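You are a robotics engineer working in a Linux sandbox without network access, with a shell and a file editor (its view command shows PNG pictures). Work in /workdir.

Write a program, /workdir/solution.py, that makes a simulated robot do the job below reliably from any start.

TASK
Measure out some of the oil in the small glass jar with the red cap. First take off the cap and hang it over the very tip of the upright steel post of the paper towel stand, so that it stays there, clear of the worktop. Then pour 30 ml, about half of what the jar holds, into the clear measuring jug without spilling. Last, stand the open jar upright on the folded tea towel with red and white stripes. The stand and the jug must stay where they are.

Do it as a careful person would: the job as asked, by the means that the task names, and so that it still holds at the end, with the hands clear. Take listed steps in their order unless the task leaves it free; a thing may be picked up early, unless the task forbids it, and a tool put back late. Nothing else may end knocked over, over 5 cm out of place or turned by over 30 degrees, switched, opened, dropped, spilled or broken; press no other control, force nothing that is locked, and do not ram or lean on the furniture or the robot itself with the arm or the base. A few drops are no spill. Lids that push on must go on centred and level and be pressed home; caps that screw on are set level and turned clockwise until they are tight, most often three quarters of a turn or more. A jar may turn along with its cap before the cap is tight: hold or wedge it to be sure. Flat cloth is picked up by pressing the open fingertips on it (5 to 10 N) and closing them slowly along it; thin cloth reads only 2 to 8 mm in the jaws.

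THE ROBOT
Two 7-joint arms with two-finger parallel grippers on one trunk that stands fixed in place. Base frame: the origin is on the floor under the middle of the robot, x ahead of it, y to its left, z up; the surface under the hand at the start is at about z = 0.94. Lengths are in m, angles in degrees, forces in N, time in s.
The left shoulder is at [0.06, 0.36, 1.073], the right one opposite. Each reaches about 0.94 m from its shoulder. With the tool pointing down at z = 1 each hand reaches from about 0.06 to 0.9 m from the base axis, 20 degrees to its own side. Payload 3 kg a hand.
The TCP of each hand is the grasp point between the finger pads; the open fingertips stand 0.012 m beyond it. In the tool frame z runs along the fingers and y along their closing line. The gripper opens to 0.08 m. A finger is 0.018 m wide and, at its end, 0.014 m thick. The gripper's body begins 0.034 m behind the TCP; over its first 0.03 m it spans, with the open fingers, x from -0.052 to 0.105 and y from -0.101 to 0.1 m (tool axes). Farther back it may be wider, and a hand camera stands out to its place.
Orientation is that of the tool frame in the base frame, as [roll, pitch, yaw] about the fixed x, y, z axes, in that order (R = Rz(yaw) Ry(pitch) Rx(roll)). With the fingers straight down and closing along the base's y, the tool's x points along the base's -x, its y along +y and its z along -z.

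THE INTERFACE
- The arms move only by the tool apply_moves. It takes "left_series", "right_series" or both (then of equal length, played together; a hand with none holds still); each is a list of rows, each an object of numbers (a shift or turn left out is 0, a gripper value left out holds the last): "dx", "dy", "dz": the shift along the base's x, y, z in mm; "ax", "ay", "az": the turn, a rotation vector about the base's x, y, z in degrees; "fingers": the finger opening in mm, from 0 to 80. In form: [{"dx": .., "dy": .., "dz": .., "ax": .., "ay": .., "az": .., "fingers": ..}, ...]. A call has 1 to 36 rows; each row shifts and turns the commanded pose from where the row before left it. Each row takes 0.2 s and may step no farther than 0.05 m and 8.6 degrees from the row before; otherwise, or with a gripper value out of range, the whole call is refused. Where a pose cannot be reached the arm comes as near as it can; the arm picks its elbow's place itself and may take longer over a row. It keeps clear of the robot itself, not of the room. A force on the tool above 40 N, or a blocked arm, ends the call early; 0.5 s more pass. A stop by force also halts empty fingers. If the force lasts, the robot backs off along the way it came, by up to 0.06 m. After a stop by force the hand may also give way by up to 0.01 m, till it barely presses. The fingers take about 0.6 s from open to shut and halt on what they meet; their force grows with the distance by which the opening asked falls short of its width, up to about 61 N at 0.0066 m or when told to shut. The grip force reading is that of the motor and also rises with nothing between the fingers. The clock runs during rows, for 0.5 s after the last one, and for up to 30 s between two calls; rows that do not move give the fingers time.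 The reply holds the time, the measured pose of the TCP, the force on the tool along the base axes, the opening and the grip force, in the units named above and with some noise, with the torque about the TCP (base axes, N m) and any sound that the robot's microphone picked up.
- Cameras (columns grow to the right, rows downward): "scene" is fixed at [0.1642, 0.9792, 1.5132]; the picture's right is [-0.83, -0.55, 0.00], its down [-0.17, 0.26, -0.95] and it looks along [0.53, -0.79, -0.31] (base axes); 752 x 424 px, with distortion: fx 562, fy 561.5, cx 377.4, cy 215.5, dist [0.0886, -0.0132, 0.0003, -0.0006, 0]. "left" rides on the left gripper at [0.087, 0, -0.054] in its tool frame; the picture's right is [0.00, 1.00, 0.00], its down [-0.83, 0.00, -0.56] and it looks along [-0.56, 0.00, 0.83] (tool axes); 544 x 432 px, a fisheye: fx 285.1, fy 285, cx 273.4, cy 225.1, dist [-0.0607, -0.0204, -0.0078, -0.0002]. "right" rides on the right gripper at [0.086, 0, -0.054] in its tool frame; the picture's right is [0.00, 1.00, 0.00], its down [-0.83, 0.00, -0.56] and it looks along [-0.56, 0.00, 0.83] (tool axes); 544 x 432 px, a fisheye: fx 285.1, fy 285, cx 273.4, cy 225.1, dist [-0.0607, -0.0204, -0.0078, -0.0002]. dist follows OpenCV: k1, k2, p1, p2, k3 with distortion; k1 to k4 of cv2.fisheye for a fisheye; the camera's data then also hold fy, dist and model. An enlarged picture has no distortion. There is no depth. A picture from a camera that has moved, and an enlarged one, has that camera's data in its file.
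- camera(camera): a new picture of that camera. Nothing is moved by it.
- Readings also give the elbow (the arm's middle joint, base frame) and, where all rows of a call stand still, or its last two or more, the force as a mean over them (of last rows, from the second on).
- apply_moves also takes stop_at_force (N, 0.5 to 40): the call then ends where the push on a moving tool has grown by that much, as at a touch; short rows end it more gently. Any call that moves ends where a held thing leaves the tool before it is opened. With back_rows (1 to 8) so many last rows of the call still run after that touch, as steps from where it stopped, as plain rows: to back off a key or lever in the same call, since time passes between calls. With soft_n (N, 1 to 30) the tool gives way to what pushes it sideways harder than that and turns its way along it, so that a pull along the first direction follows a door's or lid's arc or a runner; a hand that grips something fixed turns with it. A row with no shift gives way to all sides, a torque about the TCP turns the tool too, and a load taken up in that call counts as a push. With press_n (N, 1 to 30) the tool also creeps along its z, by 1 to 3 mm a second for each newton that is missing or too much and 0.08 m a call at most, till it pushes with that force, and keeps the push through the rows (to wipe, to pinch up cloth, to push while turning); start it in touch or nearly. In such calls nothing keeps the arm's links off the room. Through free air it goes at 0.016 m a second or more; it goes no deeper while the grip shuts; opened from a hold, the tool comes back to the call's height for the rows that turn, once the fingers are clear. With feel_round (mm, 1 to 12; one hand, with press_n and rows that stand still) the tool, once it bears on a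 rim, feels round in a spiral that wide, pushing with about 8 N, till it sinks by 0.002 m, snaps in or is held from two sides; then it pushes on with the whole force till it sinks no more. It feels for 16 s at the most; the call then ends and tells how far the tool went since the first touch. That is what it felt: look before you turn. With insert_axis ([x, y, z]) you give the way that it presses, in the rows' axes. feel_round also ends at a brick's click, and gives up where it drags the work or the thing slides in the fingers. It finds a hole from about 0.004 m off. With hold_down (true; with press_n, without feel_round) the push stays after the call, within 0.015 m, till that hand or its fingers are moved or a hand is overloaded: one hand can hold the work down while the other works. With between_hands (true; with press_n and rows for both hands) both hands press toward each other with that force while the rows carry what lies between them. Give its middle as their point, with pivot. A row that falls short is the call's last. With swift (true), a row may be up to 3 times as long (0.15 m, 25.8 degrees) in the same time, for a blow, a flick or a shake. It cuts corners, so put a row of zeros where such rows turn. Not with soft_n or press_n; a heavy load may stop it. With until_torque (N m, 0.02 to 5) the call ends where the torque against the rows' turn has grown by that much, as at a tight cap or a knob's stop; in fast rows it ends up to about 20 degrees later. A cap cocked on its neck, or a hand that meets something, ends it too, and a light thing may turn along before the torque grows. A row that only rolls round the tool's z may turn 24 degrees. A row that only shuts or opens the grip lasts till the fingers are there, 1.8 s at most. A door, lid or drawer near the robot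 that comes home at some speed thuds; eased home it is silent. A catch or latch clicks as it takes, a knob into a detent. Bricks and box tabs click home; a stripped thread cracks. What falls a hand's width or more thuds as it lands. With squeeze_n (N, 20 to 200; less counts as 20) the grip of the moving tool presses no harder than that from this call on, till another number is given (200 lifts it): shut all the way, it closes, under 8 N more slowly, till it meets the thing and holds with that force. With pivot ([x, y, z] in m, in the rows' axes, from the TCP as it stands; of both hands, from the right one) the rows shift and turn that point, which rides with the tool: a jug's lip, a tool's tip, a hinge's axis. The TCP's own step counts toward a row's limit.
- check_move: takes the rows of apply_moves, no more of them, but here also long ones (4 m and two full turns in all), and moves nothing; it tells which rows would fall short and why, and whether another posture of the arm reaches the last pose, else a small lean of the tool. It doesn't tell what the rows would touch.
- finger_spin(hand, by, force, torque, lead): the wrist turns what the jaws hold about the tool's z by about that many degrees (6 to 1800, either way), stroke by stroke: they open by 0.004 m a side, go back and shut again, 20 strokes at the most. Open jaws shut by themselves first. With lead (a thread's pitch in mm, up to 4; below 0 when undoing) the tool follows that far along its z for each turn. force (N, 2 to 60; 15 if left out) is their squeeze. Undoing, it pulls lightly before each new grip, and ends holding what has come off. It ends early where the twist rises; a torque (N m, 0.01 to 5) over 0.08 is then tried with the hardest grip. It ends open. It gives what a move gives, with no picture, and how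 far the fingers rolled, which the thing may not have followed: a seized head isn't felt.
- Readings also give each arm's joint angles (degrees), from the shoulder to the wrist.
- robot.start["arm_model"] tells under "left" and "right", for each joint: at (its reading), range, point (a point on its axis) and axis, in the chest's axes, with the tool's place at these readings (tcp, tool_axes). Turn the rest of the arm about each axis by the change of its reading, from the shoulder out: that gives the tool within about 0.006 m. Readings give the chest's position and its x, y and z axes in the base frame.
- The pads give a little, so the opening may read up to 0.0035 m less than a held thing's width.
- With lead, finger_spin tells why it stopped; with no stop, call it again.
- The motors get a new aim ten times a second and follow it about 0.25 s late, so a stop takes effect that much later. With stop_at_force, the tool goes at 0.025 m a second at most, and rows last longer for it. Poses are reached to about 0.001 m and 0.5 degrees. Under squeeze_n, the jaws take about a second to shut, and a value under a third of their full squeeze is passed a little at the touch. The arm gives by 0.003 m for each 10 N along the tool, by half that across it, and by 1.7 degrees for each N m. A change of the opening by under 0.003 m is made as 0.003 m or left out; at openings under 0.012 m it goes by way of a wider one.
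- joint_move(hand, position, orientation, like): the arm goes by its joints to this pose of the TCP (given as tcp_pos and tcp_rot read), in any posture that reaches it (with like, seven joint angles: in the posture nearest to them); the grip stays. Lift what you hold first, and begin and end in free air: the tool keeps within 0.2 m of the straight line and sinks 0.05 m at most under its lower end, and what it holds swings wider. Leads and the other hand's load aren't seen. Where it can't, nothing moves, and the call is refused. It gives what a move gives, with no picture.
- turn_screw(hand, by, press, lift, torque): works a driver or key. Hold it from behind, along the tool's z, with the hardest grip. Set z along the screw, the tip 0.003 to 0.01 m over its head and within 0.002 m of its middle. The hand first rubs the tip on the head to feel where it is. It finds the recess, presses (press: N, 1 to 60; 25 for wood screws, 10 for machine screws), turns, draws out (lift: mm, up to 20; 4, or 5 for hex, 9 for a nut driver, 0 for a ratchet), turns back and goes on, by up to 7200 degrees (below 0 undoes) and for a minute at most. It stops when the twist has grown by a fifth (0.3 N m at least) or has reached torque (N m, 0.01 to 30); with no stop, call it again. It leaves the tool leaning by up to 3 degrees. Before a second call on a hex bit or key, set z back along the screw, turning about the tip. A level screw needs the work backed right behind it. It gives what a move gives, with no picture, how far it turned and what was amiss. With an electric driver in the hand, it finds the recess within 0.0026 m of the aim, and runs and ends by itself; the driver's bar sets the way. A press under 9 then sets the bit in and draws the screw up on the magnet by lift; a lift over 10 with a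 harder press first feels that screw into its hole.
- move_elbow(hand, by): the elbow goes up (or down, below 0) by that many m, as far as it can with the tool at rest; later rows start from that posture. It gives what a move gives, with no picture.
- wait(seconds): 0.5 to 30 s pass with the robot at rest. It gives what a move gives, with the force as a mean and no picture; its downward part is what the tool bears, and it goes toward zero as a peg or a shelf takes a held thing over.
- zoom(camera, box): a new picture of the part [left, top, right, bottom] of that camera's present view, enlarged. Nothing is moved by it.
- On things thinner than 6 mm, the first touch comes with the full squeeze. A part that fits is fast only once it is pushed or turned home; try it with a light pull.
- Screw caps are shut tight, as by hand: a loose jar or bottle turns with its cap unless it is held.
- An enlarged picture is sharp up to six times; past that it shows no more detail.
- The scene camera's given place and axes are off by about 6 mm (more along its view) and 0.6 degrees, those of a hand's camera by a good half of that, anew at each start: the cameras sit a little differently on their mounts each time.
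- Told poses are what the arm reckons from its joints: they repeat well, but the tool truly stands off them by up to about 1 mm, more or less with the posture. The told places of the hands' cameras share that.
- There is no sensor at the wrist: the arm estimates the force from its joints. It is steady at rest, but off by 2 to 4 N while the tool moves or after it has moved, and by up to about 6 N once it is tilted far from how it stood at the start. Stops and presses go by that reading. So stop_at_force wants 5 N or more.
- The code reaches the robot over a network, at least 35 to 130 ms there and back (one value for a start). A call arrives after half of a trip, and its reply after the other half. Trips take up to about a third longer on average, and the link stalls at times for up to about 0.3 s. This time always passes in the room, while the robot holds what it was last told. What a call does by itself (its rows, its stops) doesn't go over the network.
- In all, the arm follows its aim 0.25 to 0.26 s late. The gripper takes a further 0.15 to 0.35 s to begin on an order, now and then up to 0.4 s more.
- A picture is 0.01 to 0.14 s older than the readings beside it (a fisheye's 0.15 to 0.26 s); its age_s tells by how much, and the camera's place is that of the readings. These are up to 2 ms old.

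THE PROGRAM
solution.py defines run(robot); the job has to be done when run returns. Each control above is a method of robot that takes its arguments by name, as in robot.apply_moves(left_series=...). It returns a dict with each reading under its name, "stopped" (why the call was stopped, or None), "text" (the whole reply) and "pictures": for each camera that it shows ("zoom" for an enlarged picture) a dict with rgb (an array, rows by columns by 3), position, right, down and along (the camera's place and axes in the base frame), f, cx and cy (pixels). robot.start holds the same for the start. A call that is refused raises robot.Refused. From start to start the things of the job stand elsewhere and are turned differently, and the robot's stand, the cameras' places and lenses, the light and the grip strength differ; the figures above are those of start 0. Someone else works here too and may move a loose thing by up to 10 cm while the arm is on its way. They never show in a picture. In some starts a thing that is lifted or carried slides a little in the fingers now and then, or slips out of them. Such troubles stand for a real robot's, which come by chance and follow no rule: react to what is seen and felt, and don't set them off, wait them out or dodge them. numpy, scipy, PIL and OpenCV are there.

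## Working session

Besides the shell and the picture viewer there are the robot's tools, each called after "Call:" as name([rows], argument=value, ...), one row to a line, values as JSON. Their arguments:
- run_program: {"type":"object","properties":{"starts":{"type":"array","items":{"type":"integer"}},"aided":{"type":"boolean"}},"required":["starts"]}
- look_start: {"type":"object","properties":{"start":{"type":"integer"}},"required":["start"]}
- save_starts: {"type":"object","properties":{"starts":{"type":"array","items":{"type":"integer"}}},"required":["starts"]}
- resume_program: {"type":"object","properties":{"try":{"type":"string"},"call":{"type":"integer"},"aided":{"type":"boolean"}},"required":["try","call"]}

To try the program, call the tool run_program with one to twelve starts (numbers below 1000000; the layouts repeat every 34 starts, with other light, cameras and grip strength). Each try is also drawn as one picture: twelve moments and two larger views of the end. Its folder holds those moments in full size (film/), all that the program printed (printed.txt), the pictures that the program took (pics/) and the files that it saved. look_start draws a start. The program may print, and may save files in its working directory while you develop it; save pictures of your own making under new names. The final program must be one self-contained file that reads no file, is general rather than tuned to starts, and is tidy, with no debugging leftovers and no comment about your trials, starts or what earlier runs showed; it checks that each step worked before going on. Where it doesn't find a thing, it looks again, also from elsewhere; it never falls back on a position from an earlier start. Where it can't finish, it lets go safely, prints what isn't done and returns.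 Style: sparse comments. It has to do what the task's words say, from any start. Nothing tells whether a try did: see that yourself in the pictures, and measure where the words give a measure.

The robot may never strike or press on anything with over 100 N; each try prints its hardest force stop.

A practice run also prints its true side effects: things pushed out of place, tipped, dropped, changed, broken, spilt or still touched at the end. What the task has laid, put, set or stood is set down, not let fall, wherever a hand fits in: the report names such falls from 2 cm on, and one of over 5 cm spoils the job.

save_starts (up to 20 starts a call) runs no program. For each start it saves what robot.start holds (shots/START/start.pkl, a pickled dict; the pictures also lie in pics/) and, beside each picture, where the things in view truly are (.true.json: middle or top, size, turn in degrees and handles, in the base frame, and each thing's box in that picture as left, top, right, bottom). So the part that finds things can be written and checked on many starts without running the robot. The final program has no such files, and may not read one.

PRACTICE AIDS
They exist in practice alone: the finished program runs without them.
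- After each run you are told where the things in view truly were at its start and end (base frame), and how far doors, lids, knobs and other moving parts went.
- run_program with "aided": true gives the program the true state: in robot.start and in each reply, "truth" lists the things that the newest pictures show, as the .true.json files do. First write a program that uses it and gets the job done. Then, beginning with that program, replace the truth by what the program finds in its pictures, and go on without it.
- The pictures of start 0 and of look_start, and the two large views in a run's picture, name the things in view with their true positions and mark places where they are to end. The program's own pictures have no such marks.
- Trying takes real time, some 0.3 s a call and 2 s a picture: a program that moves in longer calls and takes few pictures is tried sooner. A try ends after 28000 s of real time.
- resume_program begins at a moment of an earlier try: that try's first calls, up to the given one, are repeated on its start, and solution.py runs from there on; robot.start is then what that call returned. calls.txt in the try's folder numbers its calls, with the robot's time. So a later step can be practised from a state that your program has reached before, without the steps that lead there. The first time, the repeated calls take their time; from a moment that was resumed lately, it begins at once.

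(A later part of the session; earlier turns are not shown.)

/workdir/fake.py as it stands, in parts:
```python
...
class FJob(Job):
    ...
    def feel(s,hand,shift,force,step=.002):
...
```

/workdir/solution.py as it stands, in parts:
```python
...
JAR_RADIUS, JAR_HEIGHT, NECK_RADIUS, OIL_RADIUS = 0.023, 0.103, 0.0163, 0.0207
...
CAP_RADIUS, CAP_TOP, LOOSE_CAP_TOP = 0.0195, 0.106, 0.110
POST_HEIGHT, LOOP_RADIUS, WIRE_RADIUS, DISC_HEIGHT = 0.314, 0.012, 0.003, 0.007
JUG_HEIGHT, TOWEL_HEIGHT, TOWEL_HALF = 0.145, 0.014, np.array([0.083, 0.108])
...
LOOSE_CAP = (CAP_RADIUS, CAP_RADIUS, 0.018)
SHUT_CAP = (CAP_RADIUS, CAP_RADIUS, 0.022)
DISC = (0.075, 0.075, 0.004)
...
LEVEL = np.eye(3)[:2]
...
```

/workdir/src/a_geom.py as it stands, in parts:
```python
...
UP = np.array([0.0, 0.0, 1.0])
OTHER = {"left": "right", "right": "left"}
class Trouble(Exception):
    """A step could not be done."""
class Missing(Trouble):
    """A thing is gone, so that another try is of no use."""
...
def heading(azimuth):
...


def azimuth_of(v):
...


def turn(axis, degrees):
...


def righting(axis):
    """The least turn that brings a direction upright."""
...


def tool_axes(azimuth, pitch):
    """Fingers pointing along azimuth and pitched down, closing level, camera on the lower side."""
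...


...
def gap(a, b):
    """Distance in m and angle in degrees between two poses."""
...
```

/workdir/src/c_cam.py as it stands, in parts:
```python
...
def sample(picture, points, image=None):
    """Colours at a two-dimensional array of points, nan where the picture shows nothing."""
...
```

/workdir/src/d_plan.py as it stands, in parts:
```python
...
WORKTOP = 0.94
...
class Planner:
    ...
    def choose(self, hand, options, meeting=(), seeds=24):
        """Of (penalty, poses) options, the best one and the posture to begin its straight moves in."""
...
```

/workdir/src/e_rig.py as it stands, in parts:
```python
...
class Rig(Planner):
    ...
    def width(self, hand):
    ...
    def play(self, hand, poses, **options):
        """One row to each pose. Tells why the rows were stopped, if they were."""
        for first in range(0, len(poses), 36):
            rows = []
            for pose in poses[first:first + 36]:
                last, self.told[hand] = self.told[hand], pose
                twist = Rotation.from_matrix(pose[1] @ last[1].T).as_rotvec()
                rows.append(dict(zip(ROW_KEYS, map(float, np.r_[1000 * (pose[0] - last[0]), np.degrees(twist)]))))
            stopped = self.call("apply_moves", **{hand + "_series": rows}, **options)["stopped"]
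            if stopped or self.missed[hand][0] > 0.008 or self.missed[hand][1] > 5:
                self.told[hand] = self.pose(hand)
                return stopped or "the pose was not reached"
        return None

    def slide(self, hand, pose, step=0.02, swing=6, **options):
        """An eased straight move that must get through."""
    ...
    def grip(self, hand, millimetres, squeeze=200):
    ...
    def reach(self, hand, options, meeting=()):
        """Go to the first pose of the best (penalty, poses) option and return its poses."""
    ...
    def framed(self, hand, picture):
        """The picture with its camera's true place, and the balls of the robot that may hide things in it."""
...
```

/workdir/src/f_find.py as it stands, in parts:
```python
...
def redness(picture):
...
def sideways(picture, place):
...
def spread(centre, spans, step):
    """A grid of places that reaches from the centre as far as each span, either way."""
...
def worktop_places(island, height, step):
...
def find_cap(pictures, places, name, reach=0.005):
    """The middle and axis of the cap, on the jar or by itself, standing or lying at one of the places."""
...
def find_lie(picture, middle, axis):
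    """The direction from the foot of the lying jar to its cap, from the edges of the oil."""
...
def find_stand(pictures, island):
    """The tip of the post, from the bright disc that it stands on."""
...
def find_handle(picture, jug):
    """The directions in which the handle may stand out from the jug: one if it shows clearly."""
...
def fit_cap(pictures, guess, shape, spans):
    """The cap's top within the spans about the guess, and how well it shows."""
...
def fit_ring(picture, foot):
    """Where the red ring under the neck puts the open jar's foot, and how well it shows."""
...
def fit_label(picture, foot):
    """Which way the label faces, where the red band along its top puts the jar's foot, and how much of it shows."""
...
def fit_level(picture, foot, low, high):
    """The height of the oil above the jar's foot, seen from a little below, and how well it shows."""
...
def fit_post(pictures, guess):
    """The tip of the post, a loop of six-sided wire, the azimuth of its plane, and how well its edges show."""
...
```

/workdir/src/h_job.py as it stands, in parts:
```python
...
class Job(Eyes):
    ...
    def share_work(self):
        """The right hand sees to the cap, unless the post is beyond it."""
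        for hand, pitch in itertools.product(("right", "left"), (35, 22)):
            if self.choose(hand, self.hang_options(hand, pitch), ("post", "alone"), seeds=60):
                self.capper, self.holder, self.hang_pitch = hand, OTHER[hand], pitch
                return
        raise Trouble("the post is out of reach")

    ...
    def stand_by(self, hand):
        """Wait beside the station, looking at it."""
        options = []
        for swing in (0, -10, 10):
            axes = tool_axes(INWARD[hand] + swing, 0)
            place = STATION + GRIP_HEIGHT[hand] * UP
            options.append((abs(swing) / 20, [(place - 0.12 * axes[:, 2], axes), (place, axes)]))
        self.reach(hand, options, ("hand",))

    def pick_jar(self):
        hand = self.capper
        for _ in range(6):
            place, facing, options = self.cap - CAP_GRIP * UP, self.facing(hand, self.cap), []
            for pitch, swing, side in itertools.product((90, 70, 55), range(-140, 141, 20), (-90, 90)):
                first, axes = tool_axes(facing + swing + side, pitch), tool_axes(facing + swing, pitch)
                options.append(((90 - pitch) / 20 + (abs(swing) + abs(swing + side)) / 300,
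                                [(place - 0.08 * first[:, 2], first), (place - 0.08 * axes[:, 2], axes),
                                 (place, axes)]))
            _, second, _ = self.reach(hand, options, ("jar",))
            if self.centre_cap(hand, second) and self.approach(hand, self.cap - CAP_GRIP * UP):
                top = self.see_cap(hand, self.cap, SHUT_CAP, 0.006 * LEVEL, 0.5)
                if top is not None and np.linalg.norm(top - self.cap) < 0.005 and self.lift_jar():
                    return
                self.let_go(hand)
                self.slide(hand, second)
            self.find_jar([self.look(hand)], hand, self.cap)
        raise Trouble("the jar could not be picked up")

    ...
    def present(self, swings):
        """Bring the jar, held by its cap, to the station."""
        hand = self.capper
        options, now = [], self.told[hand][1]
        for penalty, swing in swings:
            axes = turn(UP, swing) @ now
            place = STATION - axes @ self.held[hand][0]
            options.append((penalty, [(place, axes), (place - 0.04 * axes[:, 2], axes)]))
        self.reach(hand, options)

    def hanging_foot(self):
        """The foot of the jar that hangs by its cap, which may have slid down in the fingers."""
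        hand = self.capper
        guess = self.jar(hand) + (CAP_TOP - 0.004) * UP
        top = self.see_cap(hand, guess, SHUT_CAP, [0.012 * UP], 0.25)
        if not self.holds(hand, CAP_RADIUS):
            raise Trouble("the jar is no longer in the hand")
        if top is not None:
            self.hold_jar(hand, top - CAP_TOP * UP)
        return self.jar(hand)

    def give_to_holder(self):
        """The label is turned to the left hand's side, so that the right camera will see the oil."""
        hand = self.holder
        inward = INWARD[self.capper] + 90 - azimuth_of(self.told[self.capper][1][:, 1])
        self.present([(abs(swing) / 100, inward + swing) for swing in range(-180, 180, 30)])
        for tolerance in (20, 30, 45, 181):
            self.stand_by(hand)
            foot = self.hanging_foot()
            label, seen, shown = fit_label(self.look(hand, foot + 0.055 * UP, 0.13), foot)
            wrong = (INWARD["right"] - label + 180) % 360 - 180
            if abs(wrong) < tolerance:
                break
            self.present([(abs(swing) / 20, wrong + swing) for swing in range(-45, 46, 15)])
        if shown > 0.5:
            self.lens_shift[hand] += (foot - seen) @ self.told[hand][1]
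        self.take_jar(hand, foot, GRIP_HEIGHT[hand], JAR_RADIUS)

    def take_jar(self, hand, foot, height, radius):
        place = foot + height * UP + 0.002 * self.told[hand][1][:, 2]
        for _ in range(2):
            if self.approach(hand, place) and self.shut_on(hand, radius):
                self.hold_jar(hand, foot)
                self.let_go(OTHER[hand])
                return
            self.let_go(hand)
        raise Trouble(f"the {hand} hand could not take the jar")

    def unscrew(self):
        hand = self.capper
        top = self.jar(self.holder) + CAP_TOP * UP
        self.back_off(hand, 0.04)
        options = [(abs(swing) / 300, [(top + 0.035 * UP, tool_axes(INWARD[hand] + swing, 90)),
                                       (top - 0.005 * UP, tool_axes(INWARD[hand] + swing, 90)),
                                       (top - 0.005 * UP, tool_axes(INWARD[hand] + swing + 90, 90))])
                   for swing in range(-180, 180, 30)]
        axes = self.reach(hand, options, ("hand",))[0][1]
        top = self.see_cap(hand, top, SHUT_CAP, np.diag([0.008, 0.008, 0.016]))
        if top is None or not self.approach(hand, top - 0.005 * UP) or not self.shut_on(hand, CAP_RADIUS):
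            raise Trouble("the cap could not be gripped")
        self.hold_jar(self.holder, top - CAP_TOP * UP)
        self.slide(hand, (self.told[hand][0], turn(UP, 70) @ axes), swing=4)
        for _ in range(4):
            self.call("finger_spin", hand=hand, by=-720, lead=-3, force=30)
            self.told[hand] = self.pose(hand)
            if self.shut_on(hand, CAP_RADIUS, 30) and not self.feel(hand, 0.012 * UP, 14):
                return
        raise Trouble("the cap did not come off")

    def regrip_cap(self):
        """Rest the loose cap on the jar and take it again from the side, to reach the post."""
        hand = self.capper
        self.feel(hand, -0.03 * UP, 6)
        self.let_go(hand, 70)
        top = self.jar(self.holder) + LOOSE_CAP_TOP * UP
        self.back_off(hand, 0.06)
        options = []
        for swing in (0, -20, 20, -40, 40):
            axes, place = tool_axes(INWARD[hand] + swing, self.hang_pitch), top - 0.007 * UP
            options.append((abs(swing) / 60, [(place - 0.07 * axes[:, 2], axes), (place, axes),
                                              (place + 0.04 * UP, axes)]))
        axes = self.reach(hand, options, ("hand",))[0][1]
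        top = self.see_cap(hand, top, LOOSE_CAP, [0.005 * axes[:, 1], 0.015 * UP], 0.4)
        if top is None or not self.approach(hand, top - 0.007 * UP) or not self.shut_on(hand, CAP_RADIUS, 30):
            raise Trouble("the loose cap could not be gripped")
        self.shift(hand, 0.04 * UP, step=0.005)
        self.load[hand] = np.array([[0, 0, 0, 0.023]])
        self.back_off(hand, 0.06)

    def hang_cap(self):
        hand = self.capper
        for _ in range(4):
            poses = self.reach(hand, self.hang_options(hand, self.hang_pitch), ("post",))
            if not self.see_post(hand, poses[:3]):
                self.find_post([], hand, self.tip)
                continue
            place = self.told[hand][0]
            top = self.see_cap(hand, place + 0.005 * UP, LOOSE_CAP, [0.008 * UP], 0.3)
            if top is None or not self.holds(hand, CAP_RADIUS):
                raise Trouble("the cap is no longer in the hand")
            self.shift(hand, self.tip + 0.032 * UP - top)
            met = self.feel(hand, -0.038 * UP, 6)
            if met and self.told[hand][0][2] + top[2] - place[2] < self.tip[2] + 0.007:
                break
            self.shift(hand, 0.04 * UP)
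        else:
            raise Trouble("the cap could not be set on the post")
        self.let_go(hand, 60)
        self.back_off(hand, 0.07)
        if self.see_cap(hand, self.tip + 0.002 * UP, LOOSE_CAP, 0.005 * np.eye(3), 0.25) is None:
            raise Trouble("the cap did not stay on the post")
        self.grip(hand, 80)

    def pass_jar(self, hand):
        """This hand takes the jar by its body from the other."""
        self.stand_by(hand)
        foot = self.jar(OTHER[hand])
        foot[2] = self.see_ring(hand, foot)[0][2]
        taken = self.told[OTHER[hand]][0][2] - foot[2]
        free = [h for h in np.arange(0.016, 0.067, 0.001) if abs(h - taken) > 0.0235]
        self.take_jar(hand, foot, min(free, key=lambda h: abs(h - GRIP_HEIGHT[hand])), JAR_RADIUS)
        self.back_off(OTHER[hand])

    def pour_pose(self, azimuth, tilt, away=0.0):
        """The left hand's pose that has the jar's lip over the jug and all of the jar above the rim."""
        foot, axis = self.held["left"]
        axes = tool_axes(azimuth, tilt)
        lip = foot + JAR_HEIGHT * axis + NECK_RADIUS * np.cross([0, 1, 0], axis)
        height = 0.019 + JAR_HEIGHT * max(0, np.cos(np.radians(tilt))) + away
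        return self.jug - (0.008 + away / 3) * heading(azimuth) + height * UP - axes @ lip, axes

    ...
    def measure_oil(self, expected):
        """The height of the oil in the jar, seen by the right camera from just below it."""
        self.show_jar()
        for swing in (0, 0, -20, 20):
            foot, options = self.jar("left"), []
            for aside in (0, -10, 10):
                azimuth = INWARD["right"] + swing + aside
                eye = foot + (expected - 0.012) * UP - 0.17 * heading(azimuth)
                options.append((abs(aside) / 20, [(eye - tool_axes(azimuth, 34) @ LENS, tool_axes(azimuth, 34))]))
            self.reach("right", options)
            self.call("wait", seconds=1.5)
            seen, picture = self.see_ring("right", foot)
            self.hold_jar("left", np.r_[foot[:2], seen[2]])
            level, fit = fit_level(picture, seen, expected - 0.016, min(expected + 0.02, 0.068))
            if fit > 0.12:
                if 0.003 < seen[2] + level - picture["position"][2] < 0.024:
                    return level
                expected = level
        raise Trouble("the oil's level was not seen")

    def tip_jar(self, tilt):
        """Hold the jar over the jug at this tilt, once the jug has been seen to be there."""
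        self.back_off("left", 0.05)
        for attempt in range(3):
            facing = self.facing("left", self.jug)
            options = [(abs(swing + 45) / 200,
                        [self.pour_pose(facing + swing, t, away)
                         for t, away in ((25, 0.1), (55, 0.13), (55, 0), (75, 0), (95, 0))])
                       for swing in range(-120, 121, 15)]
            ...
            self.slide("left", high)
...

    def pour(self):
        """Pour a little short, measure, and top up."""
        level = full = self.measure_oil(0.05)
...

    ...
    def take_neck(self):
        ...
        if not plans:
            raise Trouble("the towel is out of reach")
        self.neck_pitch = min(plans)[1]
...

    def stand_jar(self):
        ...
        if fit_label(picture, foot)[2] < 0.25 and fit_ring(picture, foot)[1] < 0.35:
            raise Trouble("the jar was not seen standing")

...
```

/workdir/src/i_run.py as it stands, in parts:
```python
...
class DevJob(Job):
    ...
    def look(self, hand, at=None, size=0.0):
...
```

```bash
cd /workdir && cat > src/g_eyes.py <<'P'
# ---------------------------------------------------------------- looking

LENS = np.array([0.087, 0, -0.054])
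LOOKOUT_HEIGHT = 1.38
INWARD = {"left": -90, "right": 90}
MOVED = 0.02


class Eyes(Rig):
    """Knows where the things stand, and looks at them again before they are used."""

    def facing(self, hand, place):
        return azimuth_of(place - self.arms[hand].shoulder)

    def upright_turns(self, hand, axis):
        """(penalty, axes) for the turns of the hand that have this tool direction upright."""
        axes = righting(self.told[hand][1] @ axis) @ self.told[hand][1]
        return [(abs(swing) / 200, turn(UP, swing) @ axes) for swing in range(-180, 180, 30)]

    def park(self, hand):
        """Draw a hand back to its own side."""
        place = self.arms[hand].shoulder + [0.36, 0, 0.3] - 0.03 * heading(INWARD[hand])
        turns = [(abs(swing) / 60, tool_axes(INWARD[hand] / 3 + swing, 60)) for swing in (0, -30, 30)]
        if self.upright[hand] is not None:
            turns = self.upright_turns(hand, self.upright[hand])
        self.reach(hand, [(penalty, [(place, axes)]) for penalty, axes in turns])

    def look_over(self, hand, target, swing=0):
        """A wide picture of the target from high above the things. The jar is never tipped for it."""
        if self.upright[hand] is not None:
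            self.park(hand)
            picture = self.look_over(OTHER[hand], target, swing)
            self.park(OTHER[hand])
            return picture
        options = []
        for elevation, aside in itertools.product((65, 50, 80, 38), (0, -20, 20, -45, 45)):
            azimuth = self.facing(hand, target) + swing + aside
            sight, axes = tool_axes(azimuth, elevation)[:, 2], tool_axes(azimuth, min(90, elevation + 25))
            eye = target + sight * (LOOKOUT_HEIGHT - target[2]) / sight[2]
            options.append((abs(elevation - 65) / 20 + abs(aside) / 30, [(eye - axes @ LENS, axes)]))
        self.reach(hand, options)
        return self.look(hand)

    def search(self, name, finder, least, pictures, hand, near):
        """What the finder makes of the pictures; more are taken from other places until it is sure."""
        for aside, swing in ((0, 0), (0, 40), (0, -40), (0.25, 0), (-0.25, 0), (None, None)):
            for count in sorted({len(pictures), 1}, reverse=True) if pictures else ():
                found, fit = finder(pictures[-count:])
                if fit >= least:
                    return found
            if aside is not None:
                pictures.append(self.look_over(hand, np.array([near[0], near[1] + aside, WORKTOP + 0.06]), swing))
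        raise Missing(f"the {name} was not found")

    def free_places(self):
        """Where the jar or its cap may be: not on the towel, whose stripes are as red as the cap."""
        places = worktop_places(self.island, 0, 0.004)
        places[np.linalg.norm((places - self.tip)[:, :2], axis=1) < DISC[0], 2] += DISC_HEIGHT
        return places[(np.abs((places - self.towel) @ self.towel_axes)[:, :2] > TOWEL_HALF).any(1)]

    def find_jar(self, pictures, hand, near):
        middle, axis = self.search("jar", lambda p: find_cap(p, self.free_places(), "jar"), 0.55,
                                   pictures, hand, near)
        self.jar_axis = axis if axis[2] > 0.5 else find_lie(pictures[-1], middle, axis)
        self.cap = middle + SHUT_CAP[2] / 2 * self.jar_axis
        self.columns["jar"] = [(*(self.cap - depth * self.jar_axis)[:2], 0.025,
                                self.cap[2] + JAR_RADIUS * (1 - axis[2])) for depth in (0.02, 0.05, 0.085)]

    def find_post(self, pictures, hand, near):
        self.tip = self.search("stand", lambda p: find_stand(p, self.island), 0.6, pictures, hand, near)
        self.columns["post"] = [(*self.tip[:2], 0.016, self.tip[2])]
        self.loop = None

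    def jug_places(self):
        places = worktop_places(self.island, JUG_HEIGHT, 0.004)
        return places[np.linalg.norm((places - self.tip)[:, :2], axis=1) > 0.11]

    def find_jug(self, pictures, hand, near):
        self.jug = self.search("jug", lambda p: find_jug(p, self.jug_places()), 0.1, pictures, hand, near)
        self.columns["jug"] = [(*self.jug[:2], 0.066, self.jug[2])] + [
            (*(self.jug + 0.082 * way)[:2], 0.022, self.jug[2] - 0.01) for way in find_handle(pictures[-1], self.jug)]

    def find_towel(self, pictures, hand, near):
        self.towel, self.towel_axes = self.search("towel", lambda p: find_towel(p, self.island), 0.55,
                                                  pictures, hand, near)

    def survey(self):
        pictures = [self.framed(hand, self.robot.start["pictures"][hand]) for hand in OTHER]
        self.island = self.search("worktop", find_island, 0.45, pictures, "left", [0.55, 0.15])
        middle = self.island[0] + self.island[1] @ [0.3, 0, 0]
        self.find_post(pictures, "left", middle)
        jug, _ = find_jug(pictures, self.jug_places())
        pictures.append(self.look_over("left", jug - 0.07 * UP))
        self.find_jug(pictures, "left", middle)
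        self.find_towel(pictures, "left", middle)
        self.find_jar(pictures, "right", middle)

    def see_cap(self, hand, guess, shape, spans, least=0.55, earlier=None):
        """The cap's top, from a close view and any earlier ones, to which the new one is added."""
        pictures = [] if earlier is None else earlier
        pictures.append(self.look(hand, guess - 0.01 * UP, 0.1))
        top, fit = fit_cap(pictures, guess, shape, np.array(spans))
        return top if fit >= least else None

    def centre_cap(self, hand, second):
        """Two views, a quarter turn apart, give both the cap's place and the camera's place on the hand."""
        first, tops = self.told[hand], []
        for pose in (first, second):
            if pose is second:
                self.slide(hand, pose)
            tops.append(self.see_cap(hand, self.cap, SHUT_CAP, 0.018 * np.eye(3), 0.7))
            if tops[-1] is None:
                return False
        terms = np.vstack([np.c_[axes, -LEVEL.T] for _, axes in (first, second)])
        found = np.linalg.lstsq(terms, np.ravel(self.cap[2] * UP - np.array(tops)), rcond=None)[0]
        if np.linalg.norm(self.lens_shift[hand] + found[:3]) > 0.014:
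            return False
        self.lens_shift[hand] += found[:3]
        self.cap = np.r_[found[3:], self.cap[2]]
        return True

    def see_post(self, hand, poses):
        """Close views of the tip from these poses. False if it is not where it was."""
        pictures = []
        for pose in poses:
            self.slide(hand, pose)
            pictures.append(self.look(hand, self.tip - 0.025 * UP, 0.1))
        tip, loop, fit = fit_post(pictures, self.tip)
        if fit > 0.6:
            self.tip, self.loop = tip, loop
        return fit > 0.6

    def cap_hangs(self, hand):
        picture = self.look(hand, self.tip - 0.01 * UP, 0.1)
        patch = spread(self.tip - 0.008 * UP, np.array([0.012 * sideways(picture, self.tip), 0.008 * UP]), 0.001)
        return np.nan_to_num(sample(picture, patch[None], redness(picture))).mean() > 0.3

    def jug_stayed(self, hand):
        jug, margin = find_jug([self.look(hand)], spread(self.jug, 0.13 * LEVEL, 0.003))
        return margin > 0.1 and np.linalg.norm(jug - self.jug) < MOVED

    def towel_stayed(self, hand):
        (middle, _), fit = find_towel([self.look(hand)], self.island)
        return fit > 0.25 and np.linalg.norm(middle - self.towel) < 1.5 * MOVED
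P
cat > src/h_hands.py <<'P'
# ---------------------------------------------------------------- holding

Load = collections.namedtuple("Load", "name base axis")     # the middle of its underside, in the tool frame
SIZES = {"jar": (CAP_TOP, JAR_RADIUS), "cap": (CAP_HEIGHT, CAP_RADIUS)}
EMPTY = 0.025       # jaws narrower than this hold nothing
GENTLE = 30


class Hands(Eyes):
    """Knows what each hand holds."""

    def __init__(self, robot):
        super().__init__(robot)
        self.held = {}
        self.last_seen = None

    def call(self, name, **arguments):
        """Every call also checks that the loads are still there."""
        reply = super().call(name, **arguments)
        if "left the tool" in (reply.get("stopped") or ""):
            super().call("wait", seconds=2)
        lost = {hand: load.name for hand, load in self.held.items() if self.width(hand) < EMPTY}
        for hand in lost:
            self.forget(hand)
            self.last_seen = self.pose(hand)[0]
        if lost:
            raise Trouble(f"the {min(lost.values())} slipped out of the fingers")
        return reply

    def hold(self, hand, name, base, axis=UP):
        (place, axes), (length, radius) = self.told[hand], SIZES[name]
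        load = self.held[hand] = Load(name, (base - place) @ axes, axis @ axes)
        self.load[hand] = np.array([[*(load.base + share * length * load.axis), radius + 0.003]
                                    for share in (0.2, 0.5, 0.8)])
        self.upright[hand] = load.axis if name == "jar" and axis[2] > 0.5 else None

    def forget(self, hand):
        self.held.pop(hand, None)
        self.load[hand], self.upright[hand] = np.zeros((0, 4)), None

    def base(self, hand):
        place, axes = self.told[hand]
        return place + axes @ self.held[hand].base

    def grip_height(self, hand):
        return -self.held[hand].base @ self.held[hand].axis

    def holds(self, hand, radius):
        return abs(self.width(hand) + 0.001 - 2 * radius) < 0.004

    def shut_on(self, hand, radius, squeeze=200):
        self.grip(hand, 0, squeeze)
        return self.holds(hand, radius)

    def let_go(self, hand, millimetres=80):
        self.forget(hand)
        self.grip(hand, millimetres)

    def shift(self, hand, by, **options):
        place, axes = self.told[hand]
        self.slide(hand, (place + by, axes), **options)

    def back_off(self, hand, length=0.09):
        self.shift(hand, -length * self.told[hand][1][:, 2])

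    def approach(self, hand, place):
        """Come to a place along the fingers, watching for anything in the way."""
        axes = self.told[hand][1]
        self.slide(hand, (place - 0.04 * axes[:, 2], axes))
        if self.feel(hand, 0.04 * axes[:, 2], 10, step=0.004):
            self.back_off(hand, 0.04)
            return False
        return True

    def touch_down(self, hand, pose):
        """Lower the load until it is borne, which is expected at this pose."""
        place, axes = pose
        self.slide(hand, (place + 0.03 * UP, axes))
        for force in (6, 9):
            if not self.feel(hand, (place[2] - 0.016 - self.told[hand][0][2]) * UP, force):
                self.slide(hand, (place + 0.06 * UP, axes))
                raise Trouble(f"the {self.held[hand].name} did not come to rest")
            if self.told[hand][0][2] < place[2] + 0.006:
                return

    def lower_onto(self, hand, spot, turns, meeting):
        """Bring the load down on a spot, in the best of the (penalty, axes) turns."""
        load, options = self.held[hand], []
        length, radius = SIZES[load.name]
        for penalty, axes in turns:
            x, y, z = axes @ load.axis
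            middle = spot + (length / 2 * abs(z) + radius * np.hypot(x, y)) * UP
            place = middle - axes @ (load.base + length / 2 * load.axis)
            options.append((penalty, [(place + 0.07 * UP, axes), (place, axes), (place - 0.06 * axes[:, 2], axes)]))
        self.touch_down(hand, self.reach(hand, options, meeting)[1])

    def set_down(self, hand, spot, turns):
        self.lower_onto(hand, spot, turns, ("worktop",))
        self.let_go(hand)
        self.back_off(hand, 0.06)

    def take_fallen(self, hand, name, middle, axis, grips):
        """Lift a fallen thing by the best (penalty, shift from the cap's middle, axes) grip."""
        options = [(penalty, [(middle + by - 0.08 * axes[:, 2], axes), (middle + by, axes),
                              (middle + by + 0.08 * UP, axes)]) for penalty, by, axes in grips]
        place, _ = self.reach(hand, options, ("jar", "worktop"))[1]
        places = self.free_places()
        places = places[np.linalg.norm((places - middle)[:, :2], axis=1) < 0.025]
        (seen, _), fit = find_cap([self.look(hand, middle, 0.14)], places, name, reach=0.002)
        if (fit < 0.5 or not self.approach(hand, place + (seen - middle) * [1, 1, 0])
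                or self.grip(hand, 0, GENTLE if name == "cap" else 200) < EMPTY):
            raise Trouble(f"the fallen {name} could not be gripped")
        self.hold(hand, name, seen - CAP_ON[name][1] * axis, axis)
        self.columns.pop(name, None)
        self.shift(hand, 0.08 * UP, step=0.01)

    def draw_back(self):
        """Open the hands that hold nothing and take them out of the way."""
        for hand in set(OTHER) - set(self.held):
            with contextlib.suppress(Trouble):
                self.grip(hand, 80)
                self.back_off(hand, 0.05)
            with contextlib.suppress(Trouble):
                self.park(hand)
P
git mv 2>/dev/null; mv src/h_job.py src/i_job.py; mv src/i_run.py src/j_run.py
cat > src/i_job.py <<'P'
# ---------------------------------------------------------------- the job

WANTED = 30.0
ML_PER_METRE = 1e6 * np.pi * OIL_RADIUS ** 2
# The height of the oil that stays in the jar when it is held at a tilt for five seconds.
KEPT_LEVELS, KEPT_AT_TILT = [0.008, 0.016, 0.022, 0.028, 0.0417, 0.066], [96, 91, 88, 85, 80, 71]
STATION = np.array([0.40, 0.0, 1.265])      # the jar's foot, where both hands work on it
GRIP_HEIGHT = {"left": 0.042, "right": 0.02}
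NECK_GRIP, CAP_GRIP = 0.099, 0.01


class Job(Hands):
    """Each step can be begun again from whatever a failed try has left."""

    def __init__(self, robot):
        super().__init__(robot)
        self.capper, self.holder = "right", "left"
        self.opened, self.full = False, None

    def prepare(self):
        """The right hand sees to the cap, unless the post is beyond it."""
        self.survey()
        self.home = self.cap - CAP_TOP * UP
        for hand, pitch in itertools.product(("right", "left"), (35, 22)):
            if self.choose(hand, self.hang_options(hand, pitch), ("post", "alone"), seeds=60):
                self.capper, self.holder, self.hang_pitch = hand, OTHER[hand], pitch
                return
        raise Trouble("the post is out of reach")

    def bearer(self):
        for hand, load in self.held.items():
            if load.name == "jar":
                return hand
        raise Missing("the jar is no longer in a hand")

    def stand_by(self, hand):
        """Wait beside the station, looking at it."""
        options = []
        for swing in (0, -10, 10):
            axes = tool_axes(INWARD[hand] + swing, 0)
            place = STATION + GRIP_HEIGHT[hand] * UP
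            options.append((abs(swing) / 20, [(place - 0.12 * axes[:, 2], axes), (place, axes)]))
        self.reach(hand, options, ("hand",))

    def show_jar(self, hand):
        """Hold the jar upright at the station."""
        axes = tool_axes(INWARD[hand], 0)
        place = STATION - axes @ self.held[hand].base
        if gap(self.told[hand], (place, axes))[0] > 0.02:
            self.reach(hand, [(0, [(place - 0.05 * axes[:, 2], axes), (place, axes)])], ("hand",))
        self.slide(hand, (place, axes))

    def sight_jar(self, hand):
        """Look at the open jar, which may have slid down in the other hand. Gives its foot and the picture."""
        foot = self.base(OTHER[hand])
        for size in (0.14, 0.2):
            picture = self.look(hand, foot + 0.055 * UP, size)
            seen, fit = fit_ring(picture, foot)
            if fit > 0.45:
                self.hold(OTHER[hand], "jar", np.r_[foot[:2], seen[2]])
                return seen, picture
        return None, None

    def take_jar(self, hand, height, radius):
        foot = self.base(OTHER[hand])
        place = foot + height * UP + 0.002 * self.told[hand][1][:, 2]
        if not self.approach(hand, place) or not self.shut_on(hand, radius):
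            raise Trouble(f"the {hand} hand could not take the jar")
        self.hold(hand, "jar", foot)
        self.let_go(OTHER[hand])

    def pass_jar(self, hand):
        """This hand takes the jar by its body from the other."""
        self.back_off(hand, 0.05)
        self.show_jar(OTHER[hand])
        self.stand_by(hand)
        self.sight_jar(hand)
        free = [h for h in np.arange(0.016, 0.067, 0.001) if abs(h - self.grip_height(OTHER[hand])) > 0.0235]
        self.take_jar(hand, min(free, key=lambda h: abs(h - GRIP_HEIGHT[hand])), JAR_RADIUS)
        self.back_off(OTHER[hand])

    # ------------------------------------------------------------ opening the jar

    def open_jar(self):
        if not self.held:
            self.pick_jar()
        if self.holder not in self.held:
            self.give_to_holder()
        self.unscrew()

    def pick_jar(self):
        hand = self.capper
        self.park(self.holder)
        for _ in range(5):
            if self.last_seen is not None:
                self.find_jar([], hand, self.last_seen)
            self.last_seen = self.cap
            if self.jar_axis[2] < 0.5:
                self.right_jar()
            elif self.grip_from_above():
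                self.hold(hand, "jar", self.cap - CAP_TOP * UP)
                del self.columns["jar"]
                self.shift(hand, 0.02 * UP, step=0.004)
                self.shift(hand, 0.06 * UP)
                return
        raise Trouble("the jar could not be picked up")

    def grip_from_above(self):
        hand = self.capper
        place, facing, options = self.cap - CAP_GRIP * UP, self.facing(hand, self.cap), []
        for pitch, swing, side in itertools.product((90, 70, 55), range(-140, 141, 20), (-90, 90)):
            first, axes = tool_axes(facing + swing + side, pitch), tool_axes(facing + swing, pitch)
            options.append(((90 - pitch) / 20 + (abs(swing) + abs(swing + side)) / 300,
                            [(place - 0.08 * first[:, 2], first), (place - 0.08 * axes[:, 2], axes), (place, axes)]))
        _, second, _ = self.reach(hand, options, ("jar",))
        if not self.centre_cap(hand, second) or not self.approach(hand, self.cap - CAP_GRIP * UP):
            return False
        top = self.see_cap(hand, self.cap, SHUT_CAP, 0.006 * LEVEL, 0.5)
        if top is not None and np.linalg.norm(top - self.cap) < 0.005 and self.shut_on(hand, CAP_RADIUS):
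            return True
        self.let_go(hand)
        self.slide(hand, second)
        return False

    def right_jar(self):
        """Stand the fallen jar where it stood. If the grip does not allow that, lay it there, cap first."""
        hand, way = self.capper, self.jar_axis
        slants = ((60, 180), (70, 0), (50, 180), (90, 0), (70, 180), (90, 180), (110, 0), (110, 180))
        grips = [(rank / 3 - 60 * min(along, 0), along * way, tool_axes(azimuth_of(-way), pitch) @ turn(UP, roll))
                 for along in (0.004, -0.045, -0.075) for rank, (pitch, roll) in enumerate(slants)]
        self.take_fallen(hand, "jar", self.cap - SHUT_CAP[2] / 2 * way, way, grips)
        toward = heading(self.facing(hand, self.home) + 180)
        lying = [(6 - turn(UP, swing) @ way @ toward, turn(UP, swing) @ self.told[hand][1])
                 for swing in range(-180, 180, 30)]
        self.set_down(hand, self.home, self.upright_turns(hand, self.held[hand].axis) + lying)
        self.last_seen = self.home

    def present(self, swings):
        """Bring the jar, held by its cap, to the station."""
        hand = self.capper
        options, now = [], self.told[hand][1]
        for penalty, swing in swings:
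            axes = turn(UP, swing) @ righting(now @ self.held[hand].axis) @ now
            place = STATION - axes @ self.held[hand].base
            options.append((penalty, [(place, axes), (place - 0.04 * axes[:, 2], axes)]))
        self.reach(hand, options)

    def hanging_foot(self):
        """The foot of the jar that hangs by its cap, which may have slid down in the fingers."""
        hand = self.capper
        top = self.see_cap(hand, self.base(hand) + (CAP_TOP - 0.004) * UP, SHUT_CAP, [0.012 * UP], 0.25)
        if top is not None:
            self.hold(hand, "jar", top - CAP_TOP * UP)
        return self.base(hand)

    def give_to_holder(self):
        """The label is turned to the left hand's side, so that the right camera will see the oil."""
        hand = self.holder
        inward = INWARD[self.capper] + 90 - azimuth_of(self.told[self.capper][1][:, 1])
        self.present([(abs(swing) / 100, inward + swing) for swing in range(-180, 180, 30)])
        for tolerance in (20, 30, 45, 181):
            self.stand_by(hand)
            foot = self.hanging_foot()
            label, seen, shown = fit_label(self.look(hand, foot + 0.055 * UP, 0.13), foot)
            wrong = (INWARD["right"] - label + 180) % 360 - 180
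            if abs(wrong) < tolerance:
                break
            self.present([(abs(swing) / 20, wrong + swing) for swing in range(-45, 46, 15)])
        if shown > 0.5:
            self.lens_shift[hand] += (foot - seen) @ self.told[hand][1]
        self.take_jar(hand, GRIP_HEIGHT[hand], JAR_RADIUS)

    def unscrew(self):
        """The cap is left resting loose on the jar, to be taken again from the side."""
        hand = self.capper
        top = self.base(self.holder) + CAP_TOP * UP
        self.back_off(hand, 0.04)
        options = [(abs(swing) / 300, [(top + 0.035 * UP, tool_axes(INWARD[hand] + swing, 90)),
                                       (top - 0.005 * UP, tool_axes(INWARD[hand] + swing, 90)),
                                       (top - 0.005 * UP, tool_axes(INWARD[hand] + swing + 90, 90))])
                   for swing in range(-180, 180, 30)]
        axes = self.reach(hand, options, ("hand",))[0][1]
        top = self.see_cap(hand, top, SHUT_CAP, np.diag([0.008, 0.008, 0.016]))
        if top is None or not self.approach(hand, top - 0.005 * UP) or not self.shut_on(hand, CAP_RADIUS):
            raise Trouble("the cap could not be gripped")
        self.hold(self.holder, "jar", top - CAP_TOP * UP)
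        self.slide(hand, (self.told[hand][0], turn(UP, 70) @ axes), swing=4)
        for _ in range(4):
            self.call("finger_spin", hand=hand, by=-720, lead=-3, force=GENTLE)
            self.told[hand] = self.pose(hand)
            if self.shut_on(hand, CAP_RADIUS, GENTLE) and not self.feel(hand, 0.012 * UP, 14):
                break
        else:
            raise Trouble("the cap did not come off")
        self.opened = True
        self.feel(hand, -0.03 * UP, 6)
        self.let_go(hand, 70)
        self.back_off(hand, 0.06)

    # ------------------------------------------------------------ hanging up the cap

    def hang(self):
        """A cap that has fallen goes back on the jar first, where it can be turned over and gripped anew."""
        hand = self.capper
        self.bearer()
        for _ in range(5):
            seated = hand not in self.held or self.rest_cap()
            if not self.take_cap(self.hang_pitch if seated else 0):
                self.fetch_cap()
            elif seated:
                return self.hang_cap()
            else:
                self.hold(hand, "cap", self.base(hand) + CAP_HEIGHT * UP, -UP)
        raise Trouble("the cap could not be gripped the right way up")

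    def take_cap(self, pitch):
        """Take the loose cap off the jar from the side. False if it is not there."""
        hand, pictures = self.capper, []
        self.show_jar(self.holder)
        top, now = self.base(self.holder) + LOOSE_CAP_TOP * UP, azimuth_of(self.told[hand][1][:, 1]) - 90
        self.reach(hand, [(abs(swing) / 100, [(top + 0.055 * UP, tool_axes(now + swing, 90))])
                          for swing in range(-180, 180, 30)], ("hand",))
        top = self.see_cap(hand, top, LOOSE_CAP, np.diag([0.008, 0.008, 0.016]), 0.5, pictures)
        if top is None:
            return False
        options = []
        for swing in (0, -20, 20, -40, 40):
            axes, place = tool_axes(INWARD[hand] + swing, pitch), top - 0.007 * UP
            options.append((abs(swing) / 60, [(place - 0.07 * axes[:, 2], axes), (place, axes),
                                              (place + 0.04 * UP, axes)]))
        self.reach(hand, options, ("hand",))
        top = self.see_cap(hand, top, LOOSE_CAP, 0.008 * np.eye(3), 0.55, pictures)
        if top is None:
            return False
        self.hold(self.holder, "jar", np.r_[top[:2], self.base(self.holder)[2]])
        if not self.approach(hand, top - 0.007 * UP) or not self.shut_on(hand, CAP_RADIUS, GENTLE):
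            raise Trouble("the loose cap could not be gripped")
        self.hold(hand, "cap", top - CAP_HEIGHT * UP)
        self.shift(hand, 0.04 * UP, step=0.005)
        self.back_off(hand, 0.06)
        return True

    def fetch_cap(self):
        hand = self.capper
        self.draw_back()
        self.park(self.holder)
        middle, axis = self.search("cap", lambda p: find_cap(p, self.free_places(), "cap"), 0.7, [], hand,
                                   self.last_seen)
        facing, standing = self.facing(hand, middle), axis[2] > 0.5
        azimuths = facing + np.arange(-180, 180, 30) if standing else azimuth_of(axis) + np.array([0, 180])
        grips = [(abs(pitch - 90) / 20 - heading(azimuth) @ heading(facing), 0.008 * UP * standing,
                  tool_axes(azimuth, pitch)) for azimuth in azimuths for pitch in (90, 70, 110, 55)]
        self.take_fallen(hand, "cap", middle, axis, grips)
        self.park(hand)

    def rest_cap(self):
        """Set the cap on the jar's mouth. Tells whether it sank over the neck, as it does the right way up."""
        hand = self.capper
        self.show_jar(self.holder)
        mouth = self.base(self.holder) + JAR_HEIGHT * UP
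        self.lower_onto(hand, mouth, self.upright_turns(hand, self.held[hand].axis), ("hand",))
        on_rim = self.told[hand]
        if self.base(hand)[2] > mouth[2] - 0.006:
            self.call("apply_moves", **{hand + "_series": [{}, {}]}, press_n=8, feel_round=5, insert_axis=[0, 0, -1])
            self.told[hand] = self.pose(hand)
        seated = self.base(hand)[2] <= mouth[2] - 0.006
        if not seated:
            self.slide(hand, on_rim)
        self.let_go(hand, 70)
        self.back_off(hand, 0.06)
        return seated

    def across_loop(self, azimuth):
        return 0 if self.loop is None else abs(np.sin(np.radians(azimuth - self.loop)))

    def hang_options(self, hand, pitch):
        """The cap balances best if the jaws, which centre it, close across the loop's plane."""
        options, tip = [], self.tip
        for swing in range(-75, 76, 15):
            azimuth = self.facing(hand, tip) + swing
            axes, back = tool_axes(azimuth, pitch), tip + 0.03 * UP - 0.06 * heading(azimuth)
            places = [back + 0.035 * axes[:, 1], back, back - 0.035 * axes[:, 1], tip + 0.025 * UP,
                      tip - 0.007 * UP, tip - 0.007 * UP - 0.07 * axes[:, 2]]
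            options.append((abs(swing) / 100 + 2 * self.across_loop(azimuth) ** 2, [(p, axes) for p in places]))
        return options

    def hang_cap(self):
        hand = self.capper
        for _ in range(5):
            first_look = self.loop is None
            poses = self.reach(hand, self.hang_options(hand, self.hang_pitch), ("post",))
            if not self.see_post(hand, poses[:3]):
                self.find_post([], hand, self.tip)
            elif not first_look or self.across_loop(azimuth_of(poses[0][1][:, 2])) < 0.6:
                break
        else:
            raise Trouble("the tip of the post was not seen")
        top = self.see_cap(hand, self.base(hand) + (CAP_HEIGHT - 0.002) * UP, LOOSE_CAP, [0.008 * UP], 0.3)
        if top is not None:
            self.hold(hand, "cap", top - CAP_HEIGHT * UP)
        self.shift(hand, self.tip + 0.014 * UP - self.base(hand))
        if not self.feel(hand, -0.038 * UP, 6) or self.base(hand)[2] > self.tip[2] - 0.011:
            self.shift(hand, 0.04 * UP)
            raise Trouble("the cap did not go over the tip")
        self.let_go(hand, 60)
        self.last_seen = self.tip
        self.back_off(hand, 0.07)
        if not self.cap_hangs(hand):
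            raise Trouble("the cap did not stay on the post")
        self.grip(hand, 80)

    # ------------------------------------------------------------ pouring

    def pour(self):
        """Pour a little short, measure, and top up."""
        if self.bearer() == "right":
            self.pass_jar("left")
        level = self.measure_oil(0.05 if self.full is None else self.full - 0.012)
        self.full = self.full or level
        goal, bias, spare = self.full - WANTED / ML_PER_METRE, 0.0, 0.005
        for _ in range(6):
            if (level - goal) * ML_PER_METRE < 1.5:
                break
            if self.grip_height("left") > 0.056:
                self.pass_jar("right")
                self.pass_jar("left")
            tilt = np.interp(goal + spare, KEPT_LEVELS, KEPT_AT_TILT) + bias
            self.tip_jar(tilt)
            level = self.measure_oil(goal + spare)
            bias, spare = tilt - np.interp(level, KEPT_LEVELS, KEPT_AT_TILT), 0.0003
        poured = (self.full - level) * ML_PER_METRE
        if abs(poured - WANTED) > 3:
            raise Trouble(f"{poured:.0f} ml were poured")
        print(f"Poured {poured:.1f} ml.")

    def measure_oil(self, expected):
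        """The height of the oil in the jar, seen by the right camera from just below it."""
        self.show_jar("left")
        for swing in (0, 0, -20, 20):
            foot, options = self.base("left"), []
            for aside in (0, -10, 10):
                azimuth = INWARD["right"] + swing + aside
                eye = foot + (expected - 0.012) * UP - 0.17 * heading(azimuth)
                options.append((abs(aside) / 20, [(eye - tool_axes(azimuth, 34) @ LENS, tool_axes(azimuth, 34))]))
            self.reach("right", options)
            self.call("wait", seconds=1.5)
            seen, picture = self.sight_jar("right")
            if seen is None:
                continue
            level, fit = fit_level(picture, seen, expected - 0.016, min(expected + 0.02, 0.068))
            if fit > 0.12:
                if 0.003 < seen[2] + level - picture["position"][2] < 0.024:
                    return level
                expected = level
        raise Trouble("the oil's level was not seen")

    def pour_pose(self, azimuth, tilt, away=0.0):
        """The left hand's pose that has the jar's lip over the jug and all of the jar above the rim."""
        _, foot, axis = self.held["left"]
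        axes = tool_axes(azimuth, tilt)
        lip = foot + JAR_HEIGHT * axis + NECK_RADIUS * np.cross([0, 1, 0], axis)
        height = 0.019 + JAR_HEIGHT * max(0, np.cos(np.radians(tilt))) + away
        return self.jug - (0.008 + away / 3) * heading(azimuth) + height * UP - axes @ lip, axes

    def tip_jar(self, tilt):
        """Hold the jar over the jug at this tilt, once the jug has been seen to be there."""
        self.back_off("left", 0.05)
        for attempt in range(3):
            facing = self.facing("left", self.jug)
            options = [(abs(swing + 45) / 200,
                        [self.pour_pose(facing + swing, t, away)
                         for t, away in ((25, 0.1), (55, 0.13), (55, 0), (75, 0), (95, 0))])
                       for swing in range(-120, 121, 15)]
            hover, high, low, _, _ = self.reach("left", options, ("jug",))
            self.slide("left", high)
            if attempt == 2 or self.jug_stayed("left"):
                break
            self.slide("left", hover)
            self.find_jug([], "left", self.jug)
        azimuth = azimuth_of(hover[1][:, 2])
        self.slide("left", low)
        if not self.play("left", [self.pour_pose(azimuth, t) for t in np.linspace(55, tilt, int(tilt / 1.5) - 35)]):
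            self.call("wait", seconds=5)
        self.slide("left", low, swing=4)
        self.slide("left", hover)

    # ------------------------------------------------------------ standing the jar

    def stand(self):
        self.bearer()
        plans = [(self.choose("left", self.towel_options(pitch), ("worktop",)), pitch) for pitch in (50, 42, 60)]
        plans = [(best[0] + abs(pitch - 50) / 30, pitch) for best, pitch in plans if best is not None]
        if not plans:
            raise Trouble("the towel is out of reach")
        self.take_neck(min(plans)[1])
        self.stand_jar()

    def take_neck(self, pitch):
        """The left hand takes the jar by its top, slanting, so that it can come down to the worktop."""
        if self.bearer() == "left":
            if self.grip_height("left") > 0.08:
                return
            self.pass_jar("right")
        self.show_jar("right")
        place, options = self.base("right") + NECK_GRIP * UP, []
        for swing in (0, -20, 20, -40, 40):
            axes = tool_axes(INWARD["left"] + swing, pitch)
            options.append((abs(swing) / 60, [(place - 0.07 * axes[:, 2], axes), (place, axes)]))
        self.reach("left", options, ("hand",))
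        self.sight_jar("left")
        self.take_jar("left", NECK_GRIP, NECK_RADIUS if self.opened else CAP_RADIUS)
        self.back_off("right", 0.12)

    def towel_options(self, pitch):
        options = []
        facing = self.facing("left", self.towel)
        for along, across in itertools.product((0, 0.015, 0.03, 0.045, 0.06), (0, -0.025, 0.025)):
            shift = across * heading(facing + 90) - along * heading(facing)
            if (np.abs(shift @ self.towel_axes)[:2] > TOWEL_HALF - JAR_RADIUS - 0.01).any():
                continue
            for swing in (0, -15, 15, -30, 30, -45, 45):
                axes, place = tool_axes(facing + swing, pitch), self.towel + shift + NECK_GRIP * UP
                places = [place + 0.16 * UP - 0.1 * heading(facing + swing), place + 0.11 * UP, place,
                          place - 0.035 * axes[:, 2], place - 0.035 * axes[:, 2] + 0.08 * UP]
                options.append((30 * np.linalg.norm(shift) + abs(swing) / 200, [(p, axes) for p in places]))
        return options

    def stand_jar(self):
        pitch = np.degrees(np.arcsin(-self.held["left"].axis[2]))
        for attempt in range(3):
            _, above, down, _, _ = self.reach("left", self.towel_options(pitch), ("worktop",))
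            if attempt == 2 or self.towel_stayed("left"):
                break
            self.find_towel([], "left", self.towel)
        self.slide("left", above)
        self.touch_down("left", down)
        foot = np.r_[self.base("left")[:2], self.towel[2]]
        self.let_go("left", 60)
        self.back_off("left", 0.035)
        self.shift("left", 0.04 * UP)
        picture = self.look("left", foot + 0.06 * UP, 0.14)
        self.shift("left", 0.06 * UP)
        if fit_label(picture, foot)[2] < 0.25 and fit_ring(picture, foot)[1] < 0.35:
            raise Missing("the jar was not seen standing")

    # ------------------------------------------------------------ the whole

    def lay_cap_down(self):
        hand = self.capper
        if hand in self.held and self.held[hand].name == "cap":
            facing = self.facing(hand, self.home)
            self.set_down(hand, self.home, [(abs(pitch - 90) / 10 + abs(swing) / 200, tool_axes(facing + swing, pitch))
                                            for pitch in (90, 70) for swing in range(-90, 91, 30)])
            self.columns["cap"] = [(*self.home[:2], 0.03, WORKTOP + 0.04)]
            self.park(hand)

    def put_jar_back(self):
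        if self.held:
            if self.grip_height(self.bearer()) < 0.08:
                self.take_neck(60)
            hand = self.bearer()
            self.set_down(hand, self.home, self.upright_turns(hand, self.held[hand].axis))

    def attempt(self, task, step):
        for _ in range(4):
            try:
                step()
                return True
            except Trouble as trouble:
                reason = trouble
            self.draw_back()
            if isinstance(reason, Missing):
                break
        print(f"Not done: {task} ({reason}).")
        return False

    def run(self):
        if self.attempt("finding the things", self.prepare) and self.attempt("taking off the cap", self.open_jar):
            self.attempt("hanging the cap on the post", self.hang)
            self.attempt("putting the cap down", self.lay_cap_down)
            self.attempt("pouring 30 ml into the jug", self.pour)
            self.attempt("standing the jar on the towel", self.stand)
        else:
            print("Not done: hanging up the cap, pouring the oil, standing the jar on the towel.")
        self.attempt("putting the jar down", self.put_jar_back)
P
python3 -c "
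import numpy as np
for t in (77,80,83.17,85.76,86.09,90): print(int((t-55)/1.5)+2,int(t/1.5)-35)"
```

```text
16 16
18 18
20 20
22 22
22 22
25 25
```

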